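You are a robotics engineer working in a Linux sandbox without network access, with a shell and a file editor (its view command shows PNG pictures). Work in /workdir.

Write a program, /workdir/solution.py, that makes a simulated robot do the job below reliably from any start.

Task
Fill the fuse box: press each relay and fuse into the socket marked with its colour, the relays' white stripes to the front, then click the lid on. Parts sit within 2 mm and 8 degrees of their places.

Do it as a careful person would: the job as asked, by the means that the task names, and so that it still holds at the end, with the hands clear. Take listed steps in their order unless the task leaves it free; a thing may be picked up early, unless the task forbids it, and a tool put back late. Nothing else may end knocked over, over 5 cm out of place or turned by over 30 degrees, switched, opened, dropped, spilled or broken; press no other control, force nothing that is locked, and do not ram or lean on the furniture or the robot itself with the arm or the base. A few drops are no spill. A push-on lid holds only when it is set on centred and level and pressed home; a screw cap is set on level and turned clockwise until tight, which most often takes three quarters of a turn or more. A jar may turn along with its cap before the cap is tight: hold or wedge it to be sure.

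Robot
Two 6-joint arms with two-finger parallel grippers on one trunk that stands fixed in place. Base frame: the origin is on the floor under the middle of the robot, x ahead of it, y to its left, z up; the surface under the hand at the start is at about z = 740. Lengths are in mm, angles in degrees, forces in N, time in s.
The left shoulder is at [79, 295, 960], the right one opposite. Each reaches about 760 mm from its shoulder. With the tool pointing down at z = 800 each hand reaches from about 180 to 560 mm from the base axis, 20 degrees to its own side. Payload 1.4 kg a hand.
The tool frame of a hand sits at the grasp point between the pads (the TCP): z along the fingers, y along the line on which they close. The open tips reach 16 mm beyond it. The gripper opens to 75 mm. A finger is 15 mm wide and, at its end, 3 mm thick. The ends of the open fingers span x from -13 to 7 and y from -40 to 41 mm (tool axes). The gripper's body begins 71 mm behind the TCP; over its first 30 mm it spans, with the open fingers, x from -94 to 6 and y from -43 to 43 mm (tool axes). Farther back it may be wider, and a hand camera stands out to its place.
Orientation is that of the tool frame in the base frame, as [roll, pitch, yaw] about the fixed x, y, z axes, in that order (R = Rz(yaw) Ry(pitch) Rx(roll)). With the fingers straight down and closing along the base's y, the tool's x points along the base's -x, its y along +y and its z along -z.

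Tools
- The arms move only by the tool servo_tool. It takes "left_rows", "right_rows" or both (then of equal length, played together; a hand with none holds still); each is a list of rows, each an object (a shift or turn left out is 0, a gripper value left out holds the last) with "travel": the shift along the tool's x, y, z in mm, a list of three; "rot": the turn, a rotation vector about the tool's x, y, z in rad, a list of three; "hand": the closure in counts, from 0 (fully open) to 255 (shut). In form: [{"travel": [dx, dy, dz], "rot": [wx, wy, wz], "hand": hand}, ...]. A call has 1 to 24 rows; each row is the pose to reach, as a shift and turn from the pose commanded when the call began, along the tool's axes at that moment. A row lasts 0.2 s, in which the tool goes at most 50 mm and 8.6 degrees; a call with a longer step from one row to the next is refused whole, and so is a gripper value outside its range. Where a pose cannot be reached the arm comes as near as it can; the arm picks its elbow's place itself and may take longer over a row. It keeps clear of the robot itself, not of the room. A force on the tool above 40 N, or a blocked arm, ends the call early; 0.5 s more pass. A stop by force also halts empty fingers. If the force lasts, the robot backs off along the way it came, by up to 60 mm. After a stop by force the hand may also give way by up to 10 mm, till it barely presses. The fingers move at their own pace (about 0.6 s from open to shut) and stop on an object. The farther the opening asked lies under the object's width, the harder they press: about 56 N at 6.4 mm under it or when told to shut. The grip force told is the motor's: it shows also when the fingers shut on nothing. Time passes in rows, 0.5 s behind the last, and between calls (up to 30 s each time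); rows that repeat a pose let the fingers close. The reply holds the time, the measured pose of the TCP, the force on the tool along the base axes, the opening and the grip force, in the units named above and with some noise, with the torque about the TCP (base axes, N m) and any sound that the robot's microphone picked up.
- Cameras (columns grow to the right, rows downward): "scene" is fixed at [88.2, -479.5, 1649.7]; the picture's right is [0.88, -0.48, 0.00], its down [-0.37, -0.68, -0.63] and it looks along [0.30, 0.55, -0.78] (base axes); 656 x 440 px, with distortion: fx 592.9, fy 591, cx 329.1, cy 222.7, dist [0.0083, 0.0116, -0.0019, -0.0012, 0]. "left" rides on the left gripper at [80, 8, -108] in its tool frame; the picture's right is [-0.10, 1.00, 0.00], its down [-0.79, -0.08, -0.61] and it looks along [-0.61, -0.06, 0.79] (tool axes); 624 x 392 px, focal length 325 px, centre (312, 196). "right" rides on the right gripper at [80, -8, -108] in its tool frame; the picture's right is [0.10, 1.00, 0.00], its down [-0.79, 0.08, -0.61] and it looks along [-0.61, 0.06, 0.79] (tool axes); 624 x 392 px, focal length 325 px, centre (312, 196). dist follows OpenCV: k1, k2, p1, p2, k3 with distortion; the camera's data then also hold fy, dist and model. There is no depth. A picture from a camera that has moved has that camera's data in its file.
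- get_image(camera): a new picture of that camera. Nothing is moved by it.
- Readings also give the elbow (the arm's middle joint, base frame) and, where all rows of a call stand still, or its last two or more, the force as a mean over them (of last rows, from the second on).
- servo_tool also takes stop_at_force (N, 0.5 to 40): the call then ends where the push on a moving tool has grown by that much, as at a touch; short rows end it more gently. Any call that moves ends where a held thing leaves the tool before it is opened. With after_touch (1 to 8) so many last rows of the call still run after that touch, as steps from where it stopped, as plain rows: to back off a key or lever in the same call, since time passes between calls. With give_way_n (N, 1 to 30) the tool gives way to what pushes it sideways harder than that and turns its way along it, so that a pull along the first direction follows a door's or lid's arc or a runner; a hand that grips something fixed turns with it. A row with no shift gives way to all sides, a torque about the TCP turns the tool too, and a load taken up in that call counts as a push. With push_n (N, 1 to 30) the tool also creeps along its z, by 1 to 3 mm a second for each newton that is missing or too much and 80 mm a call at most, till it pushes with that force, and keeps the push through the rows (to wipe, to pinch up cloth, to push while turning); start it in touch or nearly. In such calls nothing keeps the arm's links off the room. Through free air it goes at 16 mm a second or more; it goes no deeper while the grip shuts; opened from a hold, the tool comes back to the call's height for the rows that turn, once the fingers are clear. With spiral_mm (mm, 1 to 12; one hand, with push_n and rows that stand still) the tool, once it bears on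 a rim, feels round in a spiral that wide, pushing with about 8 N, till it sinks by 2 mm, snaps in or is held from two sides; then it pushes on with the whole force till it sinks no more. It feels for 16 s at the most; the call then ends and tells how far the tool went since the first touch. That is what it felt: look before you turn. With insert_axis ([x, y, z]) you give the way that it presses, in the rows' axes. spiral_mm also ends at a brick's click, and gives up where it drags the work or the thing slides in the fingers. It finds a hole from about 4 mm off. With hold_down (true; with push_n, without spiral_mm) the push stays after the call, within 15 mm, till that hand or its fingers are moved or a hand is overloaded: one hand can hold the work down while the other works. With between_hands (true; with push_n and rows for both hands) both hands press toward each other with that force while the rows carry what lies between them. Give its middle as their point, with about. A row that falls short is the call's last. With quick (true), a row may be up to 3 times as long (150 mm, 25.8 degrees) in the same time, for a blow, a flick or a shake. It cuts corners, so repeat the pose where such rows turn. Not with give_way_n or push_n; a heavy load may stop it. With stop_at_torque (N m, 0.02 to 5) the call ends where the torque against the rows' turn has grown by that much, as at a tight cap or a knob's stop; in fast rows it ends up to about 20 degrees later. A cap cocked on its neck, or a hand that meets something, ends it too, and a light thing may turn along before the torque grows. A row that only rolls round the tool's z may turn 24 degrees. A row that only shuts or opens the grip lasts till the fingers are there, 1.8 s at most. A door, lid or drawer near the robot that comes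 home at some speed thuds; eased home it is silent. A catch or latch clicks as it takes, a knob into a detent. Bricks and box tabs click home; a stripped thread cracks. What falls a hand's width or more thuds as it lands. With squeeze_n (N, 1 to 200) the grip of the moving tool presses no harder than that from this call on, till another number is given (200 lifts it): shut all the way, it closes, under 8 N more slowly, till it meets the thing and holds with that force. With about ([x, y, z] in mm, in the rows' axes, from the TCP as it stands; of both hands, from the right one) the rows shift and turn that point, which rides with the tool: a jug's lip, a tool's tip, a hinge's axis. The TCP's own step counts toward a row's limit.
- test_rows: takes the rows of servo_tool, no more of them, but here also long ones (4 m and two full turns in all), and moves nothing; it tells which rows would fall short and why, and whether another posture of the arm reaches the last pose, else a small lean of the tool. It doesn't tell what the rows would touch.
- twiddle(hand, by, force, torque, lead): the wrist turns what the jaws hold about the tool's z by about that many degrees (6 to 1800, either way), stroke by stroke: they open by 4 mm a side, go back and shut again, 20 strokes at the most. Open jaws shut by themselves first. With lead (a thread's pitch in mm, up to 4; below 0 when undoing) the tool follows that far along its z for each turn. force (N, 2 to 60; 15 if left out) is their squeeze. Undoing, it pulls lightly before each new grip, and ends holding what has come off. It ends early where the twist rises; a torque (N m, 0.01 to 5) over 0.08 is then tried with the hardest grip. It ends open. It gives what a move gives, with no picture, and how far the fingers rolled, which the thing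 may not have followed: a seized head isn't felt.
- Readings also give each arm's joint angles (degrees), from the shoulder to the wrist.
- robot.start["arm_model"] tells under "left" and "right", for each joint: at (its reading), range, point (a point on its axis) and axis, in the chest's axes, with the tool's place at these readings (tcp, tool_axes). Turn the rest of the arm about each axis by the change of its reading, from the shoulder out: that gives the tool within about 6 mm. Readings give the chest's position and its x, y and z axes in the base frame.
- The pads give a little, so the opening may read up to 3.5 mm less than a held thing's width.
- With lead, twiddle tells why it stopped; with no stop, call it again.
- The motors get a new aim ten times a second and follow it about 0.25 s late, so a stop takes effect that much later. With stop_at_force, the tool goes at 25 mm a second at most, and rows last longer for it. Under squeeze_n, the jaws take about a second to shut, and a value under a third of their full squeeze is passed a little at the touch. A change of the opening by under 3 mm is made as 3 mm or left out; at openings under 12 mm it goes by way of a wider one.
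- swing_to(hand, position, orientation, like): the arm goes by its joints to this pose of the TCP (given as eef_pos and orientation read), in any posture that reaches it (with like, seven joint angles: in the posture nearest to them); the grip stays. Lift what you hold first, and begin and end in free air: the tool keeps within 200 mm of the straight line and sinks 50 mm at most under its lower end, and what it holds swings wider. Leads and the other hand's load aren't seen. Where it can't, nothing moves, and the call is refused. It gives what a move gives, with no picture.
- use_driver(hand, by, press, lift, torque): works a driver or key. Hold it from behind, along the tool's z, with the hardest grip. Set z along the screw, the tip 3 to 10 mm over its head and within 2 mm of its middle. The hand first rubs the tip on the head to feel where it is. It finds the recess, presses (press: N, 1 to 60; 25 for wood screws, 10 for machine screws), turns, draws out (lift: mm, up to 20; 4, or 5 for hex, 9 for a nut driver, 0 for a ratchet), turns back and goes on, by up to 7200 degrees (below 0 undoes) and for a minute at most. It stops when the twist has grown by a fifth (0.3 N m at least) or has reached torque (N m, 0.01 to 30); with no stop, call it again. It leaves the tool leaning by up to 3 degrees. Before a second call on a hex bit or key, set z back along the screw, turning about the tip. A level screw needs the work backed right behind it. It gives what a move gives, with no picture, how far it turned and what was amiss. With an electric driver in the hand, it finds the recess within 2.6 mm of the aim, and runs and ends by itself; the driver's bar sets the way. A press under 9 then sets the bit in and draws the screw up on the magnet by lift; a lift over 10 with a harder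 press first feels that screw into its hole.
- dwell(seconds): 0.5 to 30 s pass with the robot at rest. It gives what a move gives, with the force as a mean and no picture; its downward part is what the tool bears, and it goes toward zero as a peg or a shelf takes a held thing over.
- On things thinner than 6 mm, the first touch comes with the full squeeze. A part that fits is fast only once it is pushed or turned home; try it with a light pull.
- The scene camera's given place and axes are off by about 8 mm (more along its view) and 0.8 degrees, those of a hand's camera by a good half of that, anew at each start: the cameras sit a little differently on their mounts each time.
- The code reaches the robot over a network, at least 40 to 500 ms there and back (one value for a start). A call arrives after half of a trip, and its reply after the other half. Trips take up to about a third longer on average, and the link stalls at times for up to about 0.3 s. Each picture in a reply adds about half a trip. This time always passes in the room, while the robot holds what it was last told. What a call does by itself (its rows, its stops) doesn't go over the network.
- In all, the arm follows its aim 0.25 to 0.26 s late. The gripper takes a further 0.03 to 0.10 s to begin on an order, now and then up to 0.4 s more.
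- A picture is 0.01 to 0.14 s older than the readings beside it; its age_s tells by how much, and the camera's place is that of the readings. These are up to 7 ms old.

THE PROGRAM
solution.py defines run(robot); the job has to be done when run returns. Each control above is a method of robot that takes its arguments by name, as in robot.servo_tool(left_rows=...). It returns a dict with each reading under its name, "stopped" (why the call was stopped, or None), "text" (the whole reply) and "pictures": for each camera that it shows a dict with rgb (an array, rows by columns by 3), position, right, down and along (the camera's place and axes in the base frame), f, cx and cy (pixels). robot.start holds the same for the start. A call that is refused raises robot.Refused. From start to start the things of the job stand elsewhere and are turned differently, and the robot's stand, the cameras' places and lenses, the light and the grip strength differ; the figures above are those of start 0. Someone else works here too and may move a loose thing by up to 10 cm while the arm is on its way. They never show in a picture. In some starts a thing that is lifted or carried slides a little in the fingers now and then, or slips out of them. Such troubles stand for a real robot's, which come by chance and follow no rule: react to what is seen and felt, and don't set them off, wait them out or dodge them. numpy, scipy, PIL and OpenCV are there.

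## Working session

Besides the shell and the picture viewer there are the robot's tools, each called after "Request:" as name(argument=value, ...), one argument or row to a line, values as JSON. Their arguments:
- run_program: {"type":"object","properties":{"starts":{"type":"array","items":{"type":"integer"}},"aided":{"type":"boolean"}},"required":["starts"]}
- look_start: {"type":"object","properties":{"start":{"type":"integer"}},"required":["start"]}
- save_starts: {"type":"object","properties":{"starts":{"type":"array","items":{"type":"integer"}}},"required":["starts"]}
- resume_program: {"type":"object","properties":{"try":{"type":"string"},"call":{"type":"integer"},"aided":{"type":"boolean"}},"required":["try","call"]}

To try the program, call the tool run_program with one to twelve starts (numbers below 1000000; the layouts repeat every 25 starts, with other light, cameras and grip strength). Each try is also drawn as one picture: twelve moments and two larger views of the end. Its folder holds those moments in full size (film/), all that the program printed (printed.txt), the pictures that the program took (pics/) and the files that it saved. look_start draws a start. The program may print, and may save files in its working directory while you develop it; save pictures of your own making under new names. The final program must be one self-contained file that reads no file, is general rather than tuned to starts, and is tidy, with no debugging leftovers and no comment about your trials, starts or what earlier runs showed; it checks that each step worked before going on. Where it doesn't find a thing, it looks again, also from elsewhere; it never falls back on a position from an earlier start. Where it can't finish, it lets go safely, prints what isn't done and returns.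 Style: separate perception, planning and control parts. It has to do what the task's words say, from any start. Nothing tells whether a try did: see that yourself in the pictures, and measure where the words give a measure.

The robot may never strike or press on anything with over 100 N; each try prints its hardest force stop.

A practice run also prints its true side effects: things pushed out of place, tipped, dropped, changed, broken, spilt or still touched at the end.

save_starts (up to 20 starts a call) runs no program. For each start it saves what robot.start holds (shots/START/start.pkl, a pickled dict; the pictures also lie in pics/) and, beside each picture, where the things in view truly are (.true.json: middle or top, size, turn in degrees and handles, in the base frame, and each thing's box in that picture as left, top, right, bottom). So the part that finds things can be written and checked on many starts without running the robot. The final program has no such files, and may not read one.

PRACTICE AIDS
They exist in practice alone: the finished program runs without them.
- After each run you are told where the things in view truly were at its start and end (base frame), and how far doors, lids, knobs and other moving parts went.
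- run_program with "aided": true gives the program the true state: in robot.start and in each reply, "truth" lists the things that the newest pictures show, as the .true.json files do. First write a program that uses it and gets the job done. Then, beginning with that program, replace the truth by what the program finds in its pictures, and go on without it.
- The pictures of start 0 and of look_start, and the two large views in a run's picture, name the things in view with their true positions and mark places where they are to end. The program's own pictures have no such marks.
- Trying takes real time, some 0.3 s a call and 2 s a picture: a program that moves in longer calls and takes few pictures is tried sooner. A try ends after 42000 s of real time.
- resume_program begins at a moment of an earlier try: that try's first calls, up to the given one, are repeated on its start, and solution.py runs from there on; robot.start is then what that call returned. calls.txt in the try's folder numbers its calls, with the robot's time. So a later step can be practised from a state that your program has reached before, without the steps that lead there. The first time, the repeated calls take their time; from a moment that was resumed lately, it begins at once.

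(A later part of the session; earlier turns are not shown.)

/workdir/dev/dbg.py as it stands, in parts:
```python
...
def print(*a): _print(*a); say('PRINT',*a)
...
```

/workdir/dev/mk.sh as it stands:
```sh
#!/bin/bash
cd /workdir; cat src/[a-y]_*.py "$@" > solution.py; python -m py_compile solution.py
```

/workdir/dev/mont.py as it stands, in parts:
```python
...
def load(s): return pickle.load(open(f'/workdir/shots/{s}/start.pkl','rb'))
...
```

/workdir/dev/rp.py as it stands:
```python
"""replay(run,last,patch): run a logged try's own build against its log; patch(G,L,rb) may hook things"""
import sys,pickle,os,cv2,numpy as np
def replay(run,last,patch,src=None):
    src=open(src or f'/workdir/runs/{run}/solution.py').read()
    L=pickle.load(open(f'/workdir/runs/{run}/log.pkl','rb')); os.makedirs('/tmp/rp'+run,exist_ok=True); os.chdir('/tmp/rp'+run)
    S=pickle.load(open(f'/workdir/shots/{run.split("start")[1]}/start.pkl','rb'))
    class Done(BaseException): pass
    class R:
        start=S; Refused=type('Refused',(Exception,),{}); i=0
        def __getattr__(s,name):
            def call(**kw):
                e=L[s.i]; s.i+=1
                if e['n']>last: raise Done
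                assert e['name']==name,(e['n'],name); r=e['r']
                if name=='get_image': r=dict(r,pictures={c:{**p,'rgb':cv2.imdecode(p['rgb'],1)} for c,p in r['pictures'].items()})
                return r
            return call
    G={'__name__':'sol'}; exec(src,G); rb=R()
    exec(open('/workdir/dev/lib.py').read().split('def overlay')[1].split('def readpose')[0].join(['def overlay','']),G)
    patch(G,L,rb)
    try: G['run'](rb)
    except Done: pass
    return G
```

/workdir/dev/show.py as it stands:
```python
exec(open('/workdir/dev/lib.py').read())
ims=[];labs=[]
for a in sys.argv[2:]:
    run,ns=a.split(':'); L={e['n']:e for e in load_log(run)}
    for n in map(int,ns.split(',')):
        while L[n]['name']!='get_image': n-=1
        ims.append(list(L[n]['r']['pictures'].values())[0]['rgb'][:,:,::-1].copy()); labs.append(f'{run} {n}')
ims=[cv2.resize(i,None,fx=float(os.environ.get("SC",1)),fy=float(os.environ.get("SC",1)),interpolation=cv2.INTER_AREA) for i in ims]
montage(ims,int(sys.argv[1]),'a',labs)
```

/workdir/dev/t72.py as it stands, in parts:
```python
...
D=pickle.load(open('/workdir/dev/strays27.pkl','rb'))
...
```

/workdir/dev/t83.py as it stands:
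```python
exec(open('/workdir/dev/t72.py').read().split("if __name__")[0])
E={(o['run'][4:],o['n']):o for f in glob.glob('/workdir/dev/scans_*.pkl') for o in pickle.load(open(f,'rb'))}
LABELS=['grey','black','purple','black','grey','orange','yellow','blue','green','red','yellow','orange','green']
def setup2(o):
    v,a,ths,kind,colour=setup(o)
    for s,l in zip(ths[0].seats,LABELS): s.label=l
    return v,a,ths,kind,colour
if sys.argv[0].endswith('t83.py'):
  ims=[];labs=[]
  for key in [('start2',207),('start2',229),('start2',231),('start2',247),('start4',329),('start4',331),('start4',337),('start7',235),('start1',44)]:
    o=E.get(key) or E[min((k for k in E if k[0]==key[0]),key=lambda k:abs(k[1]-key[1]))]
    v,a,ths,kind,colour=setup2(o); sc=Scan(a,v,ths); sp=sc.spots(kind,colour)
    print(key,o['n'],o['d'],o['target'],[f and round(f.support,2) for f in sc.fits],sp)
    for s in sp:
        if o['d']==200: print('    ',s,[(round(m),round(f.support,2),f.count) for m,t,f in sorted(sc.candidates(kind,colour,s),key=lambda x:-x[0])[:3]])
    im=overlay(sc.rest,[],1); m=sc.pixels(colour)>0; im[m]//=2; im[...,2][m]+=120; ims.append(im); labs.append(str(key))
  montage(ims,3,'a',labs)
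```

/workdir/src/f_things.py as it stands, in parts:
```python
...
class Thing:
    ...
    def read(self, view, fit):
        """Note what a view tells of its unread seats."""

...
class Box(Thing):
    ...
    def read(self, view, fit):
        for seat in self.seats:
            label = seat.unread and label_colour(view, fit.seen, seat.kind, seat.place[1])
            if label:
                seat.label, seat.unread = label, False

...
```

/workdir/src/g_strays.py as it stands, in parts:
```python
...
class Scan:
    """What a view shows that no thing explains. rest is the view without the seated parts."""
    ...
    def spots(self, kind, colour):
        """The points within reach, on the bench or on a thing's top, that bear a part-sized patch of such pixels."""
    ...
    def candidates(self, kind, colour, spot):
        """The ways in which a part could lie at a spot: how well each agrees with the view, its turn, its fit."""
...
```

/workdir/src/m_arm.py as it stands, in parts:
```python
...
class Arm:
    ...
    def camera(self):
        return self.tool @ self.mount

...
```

Request:
run_program(
  starts=[115,117,111,113,120,129],
  aided=true,
)

```text
start 115: the program ran to its end; ended at 1482 s after 582 calls; force stops 0; side effects: none; picture: runs/046_start115/film.png
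truly, at the start (base frame, mm): grey relay middle [426.0, 272.0, 767.0], turned -95.0 degrees; black relay middle [420.0, 214.0, 767.0], turned -95.0 degrees; purple relay middle [486.0, 295.0, 767.0], turned -95.0 degrees; black relay middle [481.0, 237.0, 767.0], turned -95.0 degrees; grey relay middle [431.0, 330.0, 767.0], turned -95.0 degrees; orange fuse middle [508.0, -192.0, 765.0], turned -99.0 degrees; yellow fuse middle [450.0, -183.0, 765.0], turned -99.0 degrees; blue fuse middle [486.0, -329.0, 765.0], turned -99.0 degrees; green fuse middle [436.0, -274.0, 765.0], turned -99.0 degrees; red fuse middle [493.0, -283.0, 765.0], turned -99.0 degrees; yellow fuse middle [443.0, -229.0, 765.0], turned -99.0 degrees; orange fuse middle [500.0, -238.0, 765.0], turned -99.0 degrees; fuse box lid middle [610.0, 303.0, 773.0], turned -93.0 degrees; relay holder middle [454.0, 269.0, 750.0], turned -95.0 degrees; fuse holder middle [468.0, -256.0, 750.0], turned -99.0 degrees; scrap tray middle [405.0, -770.0, 754.0], turned -90.0 degrees
truly, at the end (base frame, mm): grey relay middle [553.0, -80.0, 784.0], turned -90.0 degrees; black relay middle [552.0, -30.0, 784.0], turned -90.0 degrees; purple relay middle [552.0, 20.0, 784.0], turned -90.0 degrees; black relay middle [552.0, 70.0, 784.0], turned -90.0 degrees; grey relay middle [552.0, 120.0, 784.0], turned -90.0 degrees; orange fuse middle [498.0, 127.0, 781.0], turned -90.0 degrees; yellow fuse middle [498.0, 96.0, 781.0], turned -90.0 degrees; blue fuse middle [498.0, 66.0, 781.0], turned -90.0 degrees; green fuse middle [498.0, 35.0, 781.0], turned -90.0 degrees; red fuse middle [498.0, 5.0, 781.0], turned -90.0 degrees; yellow fuse middle [498.0, -26.0, 781.0], turned -90.0 degrees; orange fuse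 middle [498.0, -56.0, 781.0], turned -90.0 degrees; green fuse middle [498.0, -87.0, 781.0], turned -90.0 degrees; fuse box lid middle [520.0, 20.0, 801.0], turned -90.0 degrees; relay holder middle [434.0, 270.0, 750.0], turned -108.0 degrees; fuse holder middle [468.0, -256.0, 750.0], turned -99.0 degrees
Setback: the grey relay slipped out of the fingers.
Setback: the grey relay has moved.
Setback: the grey relay wasn't found.
Setback: the purple relay slipped out of the fingers.
All relays and fuses are in and the lid is on.

start 117: the program ran to its end; ended at 1121 s after 563 calls; force stops 2, the hardest at 42 N; side effects: none; picture: runs/046_start117/film.png
truly, at the start (base frame, mm): grey relay middle [381.0, 293.0, 767.0], turned -97.0 degrees; black relay middle [374.0, 235.0, 767.0], turned -97.0 degrees; purple relay middle [442.0, 315.0, 767.0], turned -97.0 degrees; black relay middle [435.0, 257.0, 767.0], turned -97.0 degrees; grey relay middle [388.0, 350.0, 767.0], turned -97.0 degrees; orange fuse middle [572.0, -192.0, 765.0], turned -68.0 degrees; yellow fuse middle [518.0, -213.0, 765.0], turned -68.0 degrees; blue fuse middle [623.0, -320.0, 765.0], turned -68.0 degrees; green fuse middle [552.0, -299.0, 765.0], turned -68.0 degrees; red fuse middle [606.0, -277.0, 765.0], turned -68.0 degrees; yellow fuse middle [535.0, -256.0, 765.0], turned -68.0 degrees; orange fuse middle [589.0, -234.0, 765.0], turned -68.0 degrees; green fuse middle [569.0, -341.0, 765.0], turned -68.0 degrees; fuse box lid middle [596.0, 305.0, 773.0], turned -89.0 degrees; relay holder middle [410.0, 289.0, 750.0], turned -97.0 degrees; scrap tray middle [405.0, -770.0, 754.0], turned -90.0 degrees
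truly, at the end (base frame, mm): grey relay middle [552.0, 120.0, 784.0], turned -91.0 degrees; black relay middle [552.0, -30.0, 784.0], turned -91.0 degrees; purple relay middle [552.0, 20.0, 784.0], turned -90.0 degrees; black relay middle [552.0, 70.0, 783.0], turned -91.0 degrees; grey relay middle [552.0, -80.0, 784.0], turned -90.0 degrees; orange fuse middle [498.0, 127.0, 781.0], turned -90.0 degrees; yellow fuse middle [498.0, -26.0, 781.0], turned -90.0 degrees; blue fuse middle [498.0, 66.0, 781.0], turned -90.0 degrees; green fuse middle [498.0, 35.0, 781.0], turned -90.0 degrees; red fuse middle [498.0, 5.0, 781.0], turned -90.0 degrees; yellow fuse middle [498.0, 96.0, 781.0], turned -90.0 degrees; orange fuse middle [498.0, -56.0, 781.0], turned -90.0 degrees; green fuse middle [498.0, -87.0, 781.0], turned -90.0 degrees; fuse box lid middle [520.0, 20.0, 801.0], turned -90.0 degrees; relay holder middle [410.0, 289.0, 750.0], turned -97.0 degrees; fuse holder middle [570.0, -266.0, 750.0], turned -68.0 degrees
Setback: the grey relay slipped out of the fingers.
Setback: the grey relay has moved.
Setback: the grey relay slipped out of the fingers.
Setback: the purple relay doesn't go into relay place 3 of the fuse box.
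All relays and fuses are in and the lid is on.

start 111: the program ran to its end; ended at 664 s after 383 calls; force stops 0; side effects: none; picture: runs/046_start111/film.png
truly, at the start (base frame, mm): grey relay middle [369.0, 274.0, 767.0], turned -83.0 degrees; black relay middle [376.0, 216.0, 767.0], turned -83.0 degrees; purple relay middle [423.0, 310.0, 767.0], turned -83.0 degrees; black relay middle [430.0, 252.0, 767.0], turned -83.0 degrees; grey relay middle [362.0, 332.0, 767.0], turned -83.0 degrees; orange fuse middle [510.0, -203.0, 765.0], turned -117.0 degrees; yellow fuse middle [459.0, -176.0, 765.0], turned -117.0 degrees; blue fuse middle [448.0, -326.0, 765.0], turned -117.0 degrees; green fuse middle [417.0, -258.0, 765.0], turned -117.0 degrees; red fuse middle [469.0, -285.0, 765.0], turned -117.0 degrees; yellow fuse middle [438.0, -217.0, 765.0], turned -117.0 degrees; orange fuse middle [490.0, -244.0, 765.0], turned -117.0 degrees; green fuse middle [396.0, -299.0, 765.0], turned -117.0 degrees; fuse box lid middle [565.0, 335.0, 773.0], turned -85.0 degrees; relay holder middle [397.0, 278.0, 750.0], turned -83.0 degrees; fuse holder middle [453.0, -251.0, 750.0], turned -117.0 degrees
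truly, at the end (base frame, mm): grey relay middle [552.0, -80.0, 783.0], turned -89.0 degrees; black relay middle [552.0, -30.0, 784.0], turned -90.0 degrees; purple relay middle [552.0, 20.0, 784.0], turned -90.0 degrees; black relay middle [552.0, 70.0, 784.0], turned -90.0 degrees; grey relay middle [552.0, 120.0, 784.0], turned -90.0 degrees; orange fuse middle [498.0, 127.0, 781.0], turned -90.0 degrees; yellow fuse middle [498.0, 96.0, 781.0], turned -90.0 degrees; blue fuse middle [498.0, 66.0, 781.0], turned -90.0 degrees; green fuse middle [498.0, 35.0, 781.0], turned -90.0 degrees; red fuse middle [498.0, 5.0, 781.0], turned -90.0 degrees; yellow fuse middle [498.0, -26.0, 781.0], turned -90.0 degrees; orange fuse middle [498.0, -56.0, 781.0], turned -90.0 degrees; green fuse middle [498.0, -87.0, 781.0], turned -90.0 degrees; fuse box lid middle [520.0, 20.0, 801.0], turned -90.0 degrees; relay holder middle [397.0, 278.0, 750.0], turned -83.0 degrees; fuse holder middle [453.0, -251.0, 750.0], turned -117.0 degrees
Setback: the grey relay slipped out of the fingers.
Setback: the grey relay slipped out of the fingers.
All relays and fuses are in and the lid is on.

start 113: the program ran to its end; ended at 1250 s after 618 calls; force stops 0; side effects: none; picture: runs/046_start113/film.png
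truly, at the start (base frame, mm): grey relay middle [444.0, 302.0, 767.0], turned -97.0 degrees; black relay middle [436.0, 244.0, 767.0], turned -97.0 degrees; purple relay middle [505.0, 323.0, 767.0], turned -97.0 degrees; black relay middle [498.0, 266.0, 767.0], turned -97.0 degrees; grey relay middle [451.0, 360.0, 767.0], turned -97.0 degrees; orange fuse middle [396.0, -174.0, 765.0], turned -64.0 degrees; yellow fuse middle [344.0, -199.0, 765.0], turned -64.0 degrees; blue fuse middle [456.0, -299.0, 765.0], turned -64.0 degrees; green fuse middle [384.0, -282.0, 765.0], turned -64.0 degrees; red fuse middle [436.0, -257.0, 765.0], turned -64.0 degrees; yellow fuse middle [364.0, -241.0, 765.0], turned -64.0 degrees; orange fuse middle [416.0, -216.0, 765.0], turned -64.0 degrees; fuse box lid middle [627.0, 311.0, 773.0], turned -96.0 degrees; relay holder middle [473.0, 298.0, 750.0], turned -97.0 degrees; fuse holder middle [400.0, -249.0, 750.0], turned -64.0 degrees; scrap tray middle [405.0, -770.0, 754.0], turned -90.0 degrees
truly, at the end (base frame, mm): grey relay middle [552.0, 120.0, 783.0], turned -91.0 degrees; black relay middle [552.0, -30.0, 784.0], turned -91.0 degrees; purple relay middle [552.0, 20.0, 783.0], turned -90.0 degrees; black relay middle [685.0, 55.0, 754.0], turned 122.0 degrees; grey relay middle [552.0, -80.0, 784.0], turned -89.0 degrees; orange fuse middle [498.0, 127.0, 781.0], turned -90.0 degrees; yellow fuse middle [498.0, -26.0, 781.0], turned -90.0 degrees; blue fuse middle [498.0, 66.0, 781.0], turned -90.0 degrees; green fuse middle [498.0, 35.0, 781.0], turned -90.0 degrees; red fuse middle [498.0, 5.0, 781.0], turned -90.0 degrees; yellow fuse middle [498.0, 96.0, 781.0], turned -90.0 degrees; orange fuse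 middle [498.0, -56.0, 781.0], turned -90.0 degrees; green fuse middle [498.0, -87.0, 781.0], turned -90.0 degrees; fuse box lid middle [649.0, 355.0, 773.0], turned -96.0 degrees; fuse holder middle [400.0, -249.0, 750.0], turned -64.0 degrees; relay holder middle [473.0, 298.0, 750.0], turned -97.0 degrees
Setback: the black relay slipped out of the fingers.
Setback: the black relay wasn't found.
Setback: the orange fuse slipped out of the fingers.
Setback: the black relay wasn't found.
Setback: the black relay wasn't found.
Setback: the black relay wasn't found.
Not done: relay place 2 of the fuse box isn't filled; the lid isn't on.

start 120: the program ran to its end; ended at 2120 s after 1161 calls; force stops 0; side effects: none; picture: runs/046_start120/film.png
truly, at the start (base frame, mm): grey relay middle [423.0, 257.0, 767.0], turned -62.0 degrees; black relay middle [450.0, 205.0, 767.0], turned -62.0 degrees; purple relay middle [461.0, 309.0, 767.0], turned -62.0 degrees; black relay middle [487.0, 258.0, 767.0], turned -62.0 degrees; grey relay middle [396.0, 308.0, 767.0], turned -62.0 degrees; orange fuse middle [607.0, -234.0, 765.0], turned -92.0 degrees; blue fuse middle [603.0, -372.0, 765.0], turned -92.0 degrees; green fuse middle [546.0, -325.0, 765.0], turned -92.0 degrees; red fuse middle [604.0, -326.0, 765.0], turned -92.0 degrees; orange fuse middle [606.0, -280.0, 765.0], turned -92.0 degrees; green fuse middle [545.0, -370.0, 765.0], turned -92.0 degrees; fuse box lid middle [627.0, 308.0, 773.0], turned -91.0 degrees; relay holder middle [448.0, 270.0, 750.0], turned -62.0 degrees; scrap tray middle [405.0, -770.0, 754.0], turned -90.0 degrees; fuse holder middle [576.0, -302.0, 750.0], turned -92.0 degrees
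truly, at the end (base frame, mm): grey relay middle [552.0, 120.0, 783.0], turned -90.0 degrees; black relay middle [552.0, -30.0, 784.0], turned -89.0 degrees; purple relay middle [542.0, 21.0, 795.0], turned 3.0 degrees; black relay middle [552.0, 70.0, 783.0], turned -90.0 degrees; grey relay middle [552.0, -80.0, 784.0], turned -89.0 degrees; orange fuse middle [498.0, 127.0, 781.0], turned -90.0 degrees; yellow fuse middle [498.0, 96.0, 781.0], turned -90.0 degrees; blue fuse middle [498.0, 66.0, 781.0], turned -90.0 degrees; green fuse middle [498.0, 35.0, 781.0], turned -90.0 degrees; red fuse middle [498.0, 5.0, 781.0], turned -90.0 degrees; green fuse middle [498.0, -87.0, 781.0], turned -90.0 degrees; fuse box lid middle [627.0, 308.0, 773.0], turned -91.0 degrees; relay holder middle [448.0, 270.0, 750.0], turned -62.0 degrees; fuse holder middle [576.0, -302.0, 750.0], turned -92.0 degrees; scrap tray middle [405.0, -770.0, 754.0], turned -90.0 degrees
Setback: the purple relay slipped out of the fingers.
Setback: the purple relay slipped out of the fingers.
Setback: the purple relay doesn't go into relay place 3 of the fuse box.
Setback: the purple relay doesn't go into relay place 3 of the fuse box.
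Setback: the purple relay doesn't go into relay place 3 of the fuse box.
Not done: relay place 3 of the fuse box isn't filled; the lid isn't on.

start 129: the program ran to its end; ended at 1023 s after 492 calls; force stops 0; side effects: none; picture: runs/046_start129/film.png
truly, at the start (base frame, mm): grey relay middle [316.0, 321.0, 767.0], turned -73.0 degrees; black relay middle [333.0, 265.0, 767.0], turned -73.0 degrees; purple relay middle [363.0, 366.0, 767.0], turned -73.0 degrees; black relay middle [380.0, 310.0, 767.0], turned -73.0 degrees; grey relay middle [299.0, 376.0, 767.0], turned -73.0 degrees; orange fuse middle [589.0, -62.0, 744.0], turned -55.0 degrees; yellow fuse middle [292.0, -44.0, 765.0], turned -59.0 degrees; blue fuse middle [413.0, -132.0, 765.0], turned -59.0 degrees; green fuse middle [340.0, -123.0, 765.0], turned -59.0 degrees; red fuse middle [389.0, -93.0, 765.0], turned -59.0 degrees; yellow fuse middle [316.0, -84.0, 765.0], turned -59.0 degrees; orange fuse middle [366.0, -54.0, 765.0], turned -59.0 degrees; green fuse middle [364.0, -162.0, 765.0], turned -59.0 degrees; fuse box lid middle [590.0, 429.0, 773.0], turned -82.0 degrees; relay holder middle [344.0, 329.0, 750.0], turned -73.0 degrees; scrap tray middle [405.0, -670.0, 754.0], turned -90.0 degrees
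truly, at the end (base frame, mm): grey relay middle [552.0, 220.0, 785.0], turned -90.0 degrees; black relay middle [552.0, 170.0, 784.0], turned -90.0 degrees; purple relay middle [552.0, 120.0, 784.0], turned -90.0 degrees; black relay middle [552.0, 70.0, 784.0], turned -91.0 degrees; grey relay middle [552.0, 20.0, 784.0], turned -90.0 degrees; orange fuse middle [498.0, 227.0, 781.0], turned -90.0 degrees; yellow fuse middle [498.0, 74.0, 781.0], turned -90.0 degrees; blue fuse middle [498.0, 166.0, 781.0], turned -90.0 degrees; green fuse middle [498.0, 13.0, 782.0], turned -90.0 degrees; red fuse middle [498.0, 105.0, 781.0], turned -90.0 degrees; yellow fuse middle [498.0, 196.0, 781.0], turned -90.0 degrees; orange fuse middle [498.0, 44.0, 781.0], turned -90.0 degrees; green fuse middle [498.0, 135.0, 781.0], turned -90.0 degrees; fuse box lid middle [520.0, 120.0, 801.0], turned -90.0 degrees; relay holder middle [344.0, 329.0, 750.0], turned -73.0 degrees; scrap tray middle [405.0, -670.0, 754.0], turned -90.0 degrees
Setback: the fingers missed the orange fuse.
Setback: the grey relay slipped out of the fingers.
Setback: the black relay slipped out of the fingers.
All relays and fuses are in and the lid is on.
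```

```bash
cd /workdir; grep -nE "PRINT|DROP|STRAY|IN SEAT|CARRY.*purple|REGRASP|DRAG|seat relay place 3" runs/046_start120/trace.txt | cut -c1-210 | head -30; grep -E "PRINT|DROP|STRAY|IN SEAT|CARRY.*purple|REGRASP|DRAG|seat relay place 3" runs/046_start117/trace.txt | cut -c1-170 | head -20
```

```text
21:[18 37s] STRAY yellow fuse (array([ 476.94, -234.4 ,  745.35,    0.  ,    0.  ,   29.8 ]), 'pins', array([-0.5 ,  0.87, -0.  ])) [([483.0, -224.0, 744.0], 29.0, 90)]
22:[18 37s] REGRASP ('right', 30.0, 'yaw 120 lean -7', 'leeway 16.5', '->', (array([ 370. , -161. ,  744.5]), array([-0., -1., -0.]), 'yaw -90 lean -7'), '-5.3')
27:[34 86s] STRAY yellow fuse (array([ 370.35, -149.33,  748.08,   -0.  ,   -0.  , -179.51]), 'pins', array([ 0.01, -1.  , -0.  ])) [([381.0, -154.0, 744.0], 88.0, 90)]
28:[34 86s] REGRASP ('left', 30.0, 'yaw -90 lean 45', 'leeway 6.6', '->', 'fuse place 4 of the fuse box', '6.7')
88:[109 235s]   seat relay place 3 of the fuse box (purple) grey rise 7.2 False
116:[146 297s]   seat relay place 3 of the fuse box (purple) black rise 8.2 False
132:[166 331s] CARRY left purple from relay holder (29, 29) to relay place 3 of the fuse box lean 32 room 42
136:[175 346s] DROP purple relay row 1 [479.89 241.76 858.5 ]
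137:[176 348s] PRINT Setback: the purple relay slipped out of the fingers.
140:[178 350s] CARRY left purple from relay holder (29, 29) to relay place 3 of the fuse box lean 32 room 41
144:[186 363s] DROP purple relay row 8 [541.65  44.73 860.85]
145:[187 364s] PRINT Setback: the purple relay slipped out of the fingers.
149:[193 372s] STRAY purple relay (array([478.28, 118.3 , 776.38,   0.  ,   0.  , -56.79]), 'pins', array([ 0.84,  0.55, -0.  ])) [([484.0, 129.0, 790.0], -56.0, 90)]
150:[193 372s] REGRASP None
151:[193 372s] DRAG left yaw -60 lean 16 [-67.61 -18.12   0.  ]
155:[206 403s] STRAY purple relay (array([384.03,  73.47, 733.01,   0.  ,   0.  , -55.58]), 'pins', array([-0., -0., -1.])) []
156:[206 403s] REGRASP ('left', 28.0, 'yaw -56 lean 22', 'leeway 35.3', '->', 'relay place 1 of the fuse box', '36.0')
169:[222 437s] CARRY left purple from fuse box (31.5, 100.0) to relay place 3 of the fuse box lean 32 room 41
250:[401 748s] PRINT Setback: the purple relay doesn't go into relay place 3 of the fuse box.
251:[401 748s] CARRY left purple from fuse box (31.5, 100.0) to relay place 3 of the fuse box lean 32 room 41
293:[490 902s]   seat relay place 3 of the fuse box (purple) purple rise 0.0 False
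294:[490 902s] CARRY left purple from fuse box (31.5, 0.0) to relay place 3 of the fuse box lean 32 room 42
342:[594 1083s]   seat relay place 3 of the fuse box (purple) purple rise 5.4 False
343:[594 1083s] CARRY left purple from fuse box (31.5, 0.0) to relay place 3 of the fuse box lean 32 room 42
423:[773 1396s]   seat relay place 3 of the fuse box (purple) purple rise 0.0 False
424:[773 1396s] PRINT Setback: the purple relay doesn't go into relay place 3 of the fuse box.
425:[773 1396s] CARRY left purple from fuse box (31.5, 0.0) to relay place 3 of the fuse box lean 32 room 42
505:[952 1709s]   seat relay place 3 of the fuse box (purple) purple rise 3.5 False
506:[952 1709s] PRINT Setback: the purple relay doesn't go into relay place 3 of the fuse box.
675:[1161 2120s] PRINT Not done: relay place 3 of the fuse box isn't filled; the lid isn't on.
[23 48s] DROP grey relay row 4 [441.78 218.23 860.26]
[24 49s] PRINT Setback: the grey relay slipped out of the fingers.
[32 61s] STRAY grey relay (array([481.48, 293.2 , 741.11,   0.  ,   0.  ,  34.36]), 'pins', array([-0.56,  0.83, -0.  ])) [([488.0, 287.0, 754.0], -148.0, 90)]
[32 61s] REGRASP ('left', 28.0, 'yaw -56 lean -0', 'leeway 9.1', '->', (array([370.,  13., 754.]), array([-0.,  1., -0.]), 'yaw -90 lean 0'), '12.0')
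[47 115s] STRAY grey relay (array([375.31,   3.38, 742.99,   0.  ,   0.  ,  -0.98]), 'pins', array([ 0.02,  1.  , -0.  ])) [([379.0, 6.0, 754.0], 178.0, 90)]
[47 115s] REGRASP ('right', 28.0, 'yaw 89 lean 45', 'leeway 11.1', '->', (array([ 370., -150.,  752.]), array([-0., -0., -1.]), 'yaw -90 lean -45'), '20.0')
[50 141s] PRINT Setback: the grey relay has moved.
[55 153s] STRAY grey relay (array([375.94,   4.15, 742.63,   0.  ,   0.  ,  -0.62]), 'pins', array([ 0.01,  1.  , -0.  ])) [([379.0, 6.0, 754.0], 178.0, 90)]
[55 153s] REGRASP ('right', 28.0, 'yaw 89 lean 45', 'leeway 11.1', '->', (array([ 370., -150.,  752.]), array([-0., -0., -1.]), 'yaw -90 lean -45'), '16.0')
[72 210s] STRAY grey relay (array([ 378.57, -152.58,  736.34,    0.  ,    0.  ,   90.4 ]), 'pins', array([-0., -0., -1.])) [([363.0, -152.0, 759.0], -2.0, 0)]
[72 210s] REGRASP ('right', 28.0, 'yaw 90 lean 30', 'leeway 29.5', '->', 'relay place 5 of the fuse box', '36.0')
[98 261s] DROP grey relay row 0 [562.94 -76.77 830.42]
[99 262s] PRINT Setback: the grey relay slipped out of the fingers.
[101 265s] IN SEAT [('relay place 5 of the fuse box', np.float64(9.0)), ('relay place 2 of the relay holder', 0.0)]
[101 265s] STRAY grey relay None [([552.0, -80.0, 793.0], -91.0, 1)]
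[167 379s] CARRY left purple from relay holder (29, 29) to relay place 3 of the fuse box lean 28 room 41
[260 567s] PRINT Setback: the purple relay doesn't go into relay place 3 of the fuse box.
[260 567s] CARRY left purple from relay holder (29, 29) to relay place 3 of the fuse box lean 28 room 38
[280 600s]   seat relay place 3 of the fuse box (purple) purple rise 0.0 True
[563 1121s] PRINT All relays and fuses are in and the lid is on.
```

```bash
cd /workdir && sed -n 152,176p runs/046_start120/trace.txt | cut -c1-160; SC=0.62 python dev/show.py 4 046_start120:204,206,208,210,215,222,226,231 2>&1 | tail -2
```

```text
[195 385s]   see purple relay left [477.85 116.4  777.48   0.    -0.   -56.66] sup 0.93 90 sag [-2.58 -0.54]
[197 387s]   see purple relay left [479.46 115.11 776.17  -0.     0.   -56.97] sup 0.92 98 sag [-2.57 -0.88]
[206 403s]   identify [386.49  74.99 740.  ] [384.03  73.47 733.01   0.     0.   -55.58]
[206 403s] STRAY purple relay (array([384.03,  73.47, 733.01,   0.  ,   0.  , -55.58]), 'pins', array([-0., -0., -1.])) []
[206 403s] REGRASP ('left', 28.0, 'yaw -56 lean 22', 'leeway 35.3', '->', 'relay place 1 of the fuse box', '36.0')
[208 414s]   see purple relay left [376.6   84.36 726.18  -0.    -0.   -54.04] sup 0.81 83 sag [-0.76  2.52]
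[210 416s]   see purple relay left [379.15  88.64 722.71  -0.     0.   -54.07] sup 0.75 85 sag [0.69 3.62]
[212 420s]   took [-1.41  0.86  0.19  0.02  0.19  0.  ] gap 27.2
[215 425s]   held [ 2.04 -0.3   1.51  0.69 -2.42  0.15] sup 0.56 63
[215 425s]   see fuse box left [522.98  10.63 775.58  -0.     0.     0.21] sup 0.97 684 sag [-2.16 -0.97]
[217 428s]   held [ 2.04 -0.3   1.51  0.69 -2.42  0.15] sup 0.54 61
[217 428s]   see fuse box left [522.31   8.27 775.49  -0.    -0.     0.26] sup 0.98 699 sag [-2.03 -0.83]
[219 433s]   held [ 2.06 -0.4   1.65  0.52 -2.8   0.1 ] sup 0.60 68
[219 433s]   inbox [ 31.86 100.08   2.96  -0.09  -0.6    0.17] F [-7.   2.6 -0.7] lead [-0.78 -1.32  2.74]
[219 433s] ENTRY relay left aimed 2 [-7.    1.33] [ 0.36  0.08  2.96 -0.09 -0.6   0.17]
[222 437s]   see fuse box left [521.68   9.77 776.72  -0.    -0.    -0.07] sup 0.93 632 sag [-2.13 -0.82]
[222 437s]   seat relay place 1 of the fuse box (grey) purple rise 0.0 False
[222 437s] CARRY left purple from fuse box (31.5, 100.0) to relay place 3 of the fuse box lean 32 room 41
[224 438s]   see fuse box left [522.57   9.15 775.87  -0.    -0.     0.29] sup 0.88 430 sag [-1.93 -0.72]
[226 441s]   see fuse box left [523.1    8.88 775.28  -0.     0.     0.32] sup 0.91 633 sag [-1.89 -0.9 ]
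[228 445s]   took [-0.14  1.42  0.3  -0.12 -0.22  0.15] gap 27.2
[231 448s]   held [ 1.92 -0.6   0.72 -0.28 -7.17  0.33] sup 0.70 80
[231 448s]   see fuse box left [520.06  10.07 777.39  -0.    -0.     0.39] sup 0.95 838 sag [-1.88 -0.67]
[233 451s]   held [ 2.43 -0.69  0.44 -0.33 -7.02  0.36] sup 0.65 74
[233 451s]   see fuse box left [519.74   9.06 777.61   0.     0.     0.48] sup 0.94 1046 sag [-1.78 -0.66]
```

View /workdir/view/a.png

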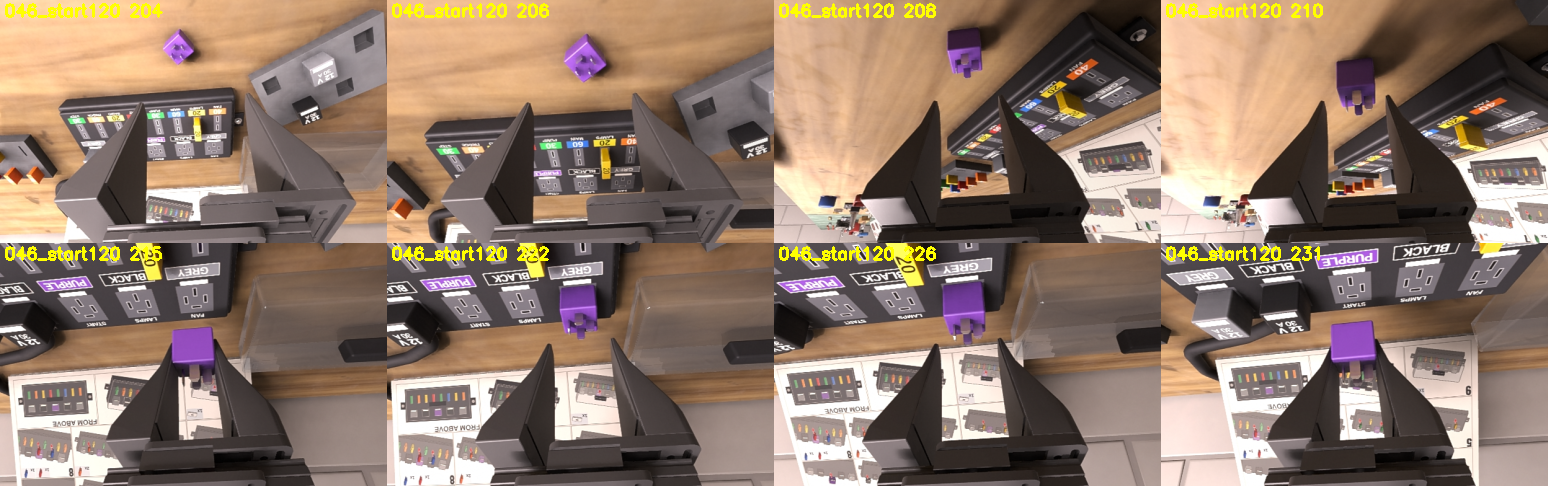

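```bash
cd /workdir/dev && cat > t115.py <<'E'
from rp import replay
import numpy as np, pickle
def patch(G,L,rb):
    S=G['Scan']; old=S.candidates
    def cand(s,kind,colour,spot):
        out=list(old(s,kind,colour,spot))
        if rb.i>200:
          for sc,turn,fit in sorted(out,key=lambda o:-o[0])[:14]:
            local=G['resting'](kind,turn); pcs=G['placed'](G['whole_part'](kind,colour),local); p=s.camera@fit.seen
            print(rb.i,'%.0f'%sc,'up',turn[2].round(),'z %.0f yaw %.0f'%(p[2,3],G['yaw_of'](p)),'sup %.2f'%fit.support,fit.count,'pins %.2f'%G['pins_show'](s.rest,pcs,fit.seen),'stripe %.2f'%G['stripe_shows'](s.rest,fit.seen@local),'body %.2f'%G['body_shows'](s.rest,fit.seen@local,kind,colour,turn[2]))
        return out
    S.candidates=cand
replay('046_start120',206,patch)
E
timeout 570 python t115.py 2>&1 | grep -v Setback | tail -16; grep -l "identify\|candidates" *.py | head -20
```

```text
206 117 up [0. 0. 1.] z 733 yaw -56 sup 0.81 76 pins 0.75 stripe 0.40 body 0.96
206 112 up [0. 0. 1.] z 733 yaw -55 sup 0.80 75 pins 0.75 stripe 0.40 body 0.96
206 108 up [0. 0. 1.] z 733 yaw -55 sup 0.79 74 pins 0.75 stripe 0.40 body 0.96
206 107 up [-1. -0.  0.] z 742 yaw -56 sup 0.81 85 pins 0.00 stripe 1.00 body 0.96
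206 107 up [-1. -0.  0.] z 742 yaw -56 sup 0.81 85 pins 0.00 stripe 1.00 body 0.96
206 105 up [0. 0. 1.] z 734 yaw 34 sup 0.74 70 pins 0.75 stripe 0.64 body 0.96
206 104 up [0. 0. 1.] z 734 yaw 34 sup 0.74 70 pins 0.75 stripe 0.63 body 0.96
206 103 up [-1. -0.  0.] z 742 yaw -56 sup 0.80 84 pins 0.00 stripe 1.00 body 0.96
206 103 up [-1. -0.  0.] z 742 yaw -56 sup 0.80 84 pins 0.00 stripe 1.00 body 0.96
206 95 up [0. 0. 1.] z 734 yaw -55 sup 0.76 71 pins 0.75 stripe 0.40 body 0.96
206 63 up [ 0.  0. -1.] z 736 yaw -147 sup 0.74 64 pins 0.05 stripe 0.75 body 0.99
206 59 up [0. 0. 1.] z 730 yaw -145 sup 0.72 64 pins 0.75 stripe 0.06 body 0.97
206 59 up [0. 0. 1.] z 730 yaw -145 sup 0.72 64 pins 0.75 stripe 0.06 body 0.97
206 58 up [ 0.  0. -1.] z 737 yaw -147 sup 0.73 63 pins 0.00 stripe 0.75 body 0.99
dbg.py
t115.py
t57.py
t81.py
t82.py
t83.py
t87.py
t88.py
```

```bash
cd /workdir/dev && cat t88.py | cut -c1-220; ls -la /workdir/dev/*.pkl /tmp/*.pkl 2>/dev/null | head; nproc; grep -c identify ../runs/0{28,29,36,38,40,46}*/trace.txt | grep -v ":0" | wc -l
```

```text
exec(open('/workdir/dev/t83.py').read().split("if sys.argv[0]")[0])
ALL={(o['run'][2:],o['n']):o for o in D+list(E.values())}
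ims=[];labs=[]
for key in [('7_start6',275),('7_start8',68),('8_start4',337),('8_start2',236)]:
    o=ALL[key]; v,a,ths,kind,colour=setup2(o); sc=Scan(a,v,ths); fits=[]
    for s in sc.spots(kind,colour) if o['d']==200 else ():
        c=sorted(sc.candidates(kind,colour,s),key=lambda x:-x[0])[:1]
        print(key,s,[(round(m),t[2],round(f.support,2),f.count,(a.camera@f.seen)[:3,3]) for m,t,f in c]); fits+=[f for m,t,f in c]
    im=overlay(sc.rest,fits,1); ims.append(im); labs.append(str(key)+o['name'])
montage(ims,2,'a',labs)
-rw-r--r-- 1 agent agent  13218657 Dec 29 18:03 /tmp/ba.pkl
-rw-r--r-- 1 agent agent      3597 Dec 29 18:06 /tmp/boxes.pkl
-rw-r--r-- 1 agent agent   1481094 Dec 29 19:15 /tmp/col.pkl
-rw-r--r-- 1 agent agent     33644 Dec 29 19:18 /tmp/fits.pkl
-rw-r--r-- 1 agent agent 273523929 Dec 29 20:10 /tmp/holders.pkl
-rw-r--r-- 1 agent agent   5715136 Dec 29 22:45 /tmp/labels.pkl
-rw-r--r-- 1 agent agent  46266581 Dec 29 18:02 /tmp/rect.pkl
-rw-r--r-- 1 agent agent  64147658 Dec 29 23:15 /workdir/dev/cases.pkl
-rw-r--r-- 1 agent agent    325045 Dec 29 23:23 /workdir/dev/fits0.pkl
-rw-r--r-- 1 agent agent    321868 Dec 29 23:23 /workdir/dev/fits1.pkl
2
28
```

Request:
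save_starts(
  starts=[110,111,112,113,116,118,129],
)

```text
shots/110: start.pkl, pics/000_scene.true.json, pics/000_right.true.json, pics/000_left.true.json
shots/111: start.pkl, pics/000_scene.true.json, pics/000_right.true.json, pics/000_left.true.json
shots/112: start.pkl, pics/000_scene.true.json, pics/000_right.true.json, pics/000_left.true.json
shots/113: start.pkl, pics/000_scene.true.json, pics/000_right.true.json, pics/000_left.true.json
shots/116: start.pkl, pics/000_scene.true.json, pics/000_right.true.json, pics/000_left.true.json
shots/118: start.pkl, pics/000_scene.true.json, pics/000_right.true.json, pics/000_left.true.json
shots/129: start.pkl, pics/000_scene.true.json, pics/000_right.true.json, pics/000_left.true.json
```

```bash
cd /workdir/dev && cat > t116.py <<'E'
"""collect the relay identifications of a run: view, camera, spot, all candidates, truth"""
from rp import replay
import numpy as np, pickle, sys, re
run=sys.argv[1]; OUT=[]
last=max([int(m.group(1)) for l in open(f'/workdir/runs/{run}/trace.txt') if (m:=re.match(r'\[(\d+) .*STRAY \w+ relay \(',l))] or [0])
def patch(G,L,rb):
    S=G['Scan']; old=S.candidates
    def cand(s,kind,colour,spot):
        out=list(old(s,kind,colour,spot))
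        if out and kind.name=='relay':
            OUT.append(dict(run=run,n=rb.i,colour=colour,spot=spot,camera=s.camera,view=dict(s.rest.__dict__),
                cands=[(sc,t,f.seen,f.support,f.count) for sc,t,f in out],truth=[t for t in L[rb.i-1]['r'].get('truth') or [] if t['name']==colour+' relay']))
        return out
    S.candidates=cand
try:
    if last: replay(run,last,patch)
except AssertionError as e: print('diverged',e)
pickle.dump(OUT,open(f'/tmp/id_{run}.pkl','wb')); print(run,last,len(OUT))
E
ls ../runs | grep -E "^0(40|46)_" | OMP_NUM_THREADS=1 xargs -P2 -I{} sh -c 'python t116.py {} 2>&1 | grep -v Setback | tail -1'
```

```text
040_start111 143 3
040_start110 222 4
040_start113 106 1
040_start112 242 5
040_start116 58 2
040_start117 0 0
040_start118 0 0
046_start111 0 0
046_start113 0 0
Still running in the background as job /tmp/bash_jobs.1000/b3532e76a54d (pid 16062).
```

```bash
cd /workdir/dev; for i in $(seq 56); do [ -f /tmp/bash_jobs.1000/b3532e76a54d/rc ] && break; sleep 10; done; cat /tmp/bash_jobs.1000/b3532e76a54d/stdout; ls /tmp/id_*; cut -c1-200 t83.py | head -40
```

```text
040_start111 143 3
040_start110 222 4
040_start113 106 1
040_start112 242 5
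040_start116 58 2
040_start117 0 0
040_start118 0 0
046_start111 0 0
046_start113 0 0
046_start115 524 9
040_start115 673 22
046_start117 72 4
046_start129 0 0
046_start120 206 2
/tmp/id_040_start110.pkl
/tmp/id_040_start111.pkl
/tmp/id_040_start112.pkl
/tmp/id_040_start113.pkl
/tmp/id_040_start115.pkl
/tmp/id_040_start116.pkl
/tmp/id_040_start117.pkl
/tmp/id_040_start118.pkl
/tmp/id_046_start111.pkl
/tmp/id_046_start113.pkl
/tmp/id_046_start115.pkl
/tmp/id_046_start117.pkl
/tmp/id_046_start120.pkl
/tmp/id_046_start129.pkl
exec(open('/workdir/dev/t72.py').read().split("if __name__")[0])
E={(o['run'][4:],o['n']):o for f in glob.glob('/workdir/dev/scans_*.pkl') for o in pickle.load(open(f,'rb'))}
LABELS=['grey','black','purple','black','grey','orange','yellow','blue','green','red','yellow','orange','green']
def setup2(o):
    v,a,ths,kind,colour=setup(o)
    for s,l in zip(ths[0].seats,LABELS): s.label=l
    return v,a,ths,kind,colour
if sys.argv[0].endswith('t83.py'):
  ims=[];labs=[]
  for key in [('start2',207),('start2',229),('start2',231),('start2',247),('start4',329),('start4',331),('start4',337),('start7',235),('start1',44)]:
    o=E.get(key) or E[min((k for k in E if k[0]==key[0]),key=lambda k:abs(k[1]-key[1]))]
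    v,a,ths,kind,colour=setup2(o); sc=Scan(a,v,ths); sp=sc.spots(kind,colour)
    print(key,o['n'],o['d'],o['target'],[f and round(f.support,2) for f in sc.fits],sp)
    for s in sp:
        if o['d']==200: print('    ',s,[(round(m),round(f.support,2),f.count) for m,t,f in sorted(sc.candidates(kind,colour,s),key=lambda x:-x[0])[:3]])
    im=overlay(sc.rest,[],1); m=sc.pixels(colour)>0; im[m]//=2; im[...,2][m]+=120; ims.append(im); labs.append(str(key))
  montage(ims,3,'a',labs)
```

```bash
cd /workdir && dev/mk.sh && cd dev && cat > t117.py <<'E'
exec(open('/workdir/dev/t83.py').read().split("if sys.argv[0]")[0])
OUT=[]
for o in D+list(E.values()):
    if 'relay' not in o['name'] or o['d']!=200: continue
    v,a,ths,kind,colour=setup2(o); sc=Scan(a,v,ths)
    for s in sc.spots(kind,colour):
        if np.linalg.norm((s-o['target'])[:2])<60:
            out=list(sc.candidates(kind,colour,s))
            if out: OUT.append(dict(run=o['run'],n=o['n'],colour=colour,spot=s,camera=a.camera,view=dict(sc.rest.__dict__),cands=[(m,t,f.seen,f.support,f.count) for m,t,f in out],truth=[t for t in (o.get('truth') or []) if isinstance(t,dict) and t['name']==colour+' relay']))
pickle.dump(OUT,open('/tmp/id_old.pkl','wb')); print(len(OUT),list(D[0].keys()),OUT[0]['truth'][:1])
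E
timeout 560 python t117.py 2>&1 | tail -3 | cut -c1-600; python -c "
import pickle; print(pickle.load(open('/tmp/id_046_start117.pkl','rb'))[0]['truth'][:1])"
```

```text
17 ['run', 'n', 'pic', 'truth', 't', 'what', 'camera', 'mount', 'gap', 'balance', 'd', 'name', 'side', 'target', 'things'] [{'name': 'black relay', 'centre': [555.0, 119.0, 795.0], 'size': [28.0, 28.0, 38.0], 'yaw': -90.0, 'tilt': 0, 'foot_top_z': [776.0, 813.0]}]
[{'name': 'grey relay', 'centre': [381.0, 292.0, 767.0], 'size': [28.0, 28.0, 38.0], 'yaw': -97.0, 'tilt': 0, 'foot_top_z': [748.0, 786.0]}]
```

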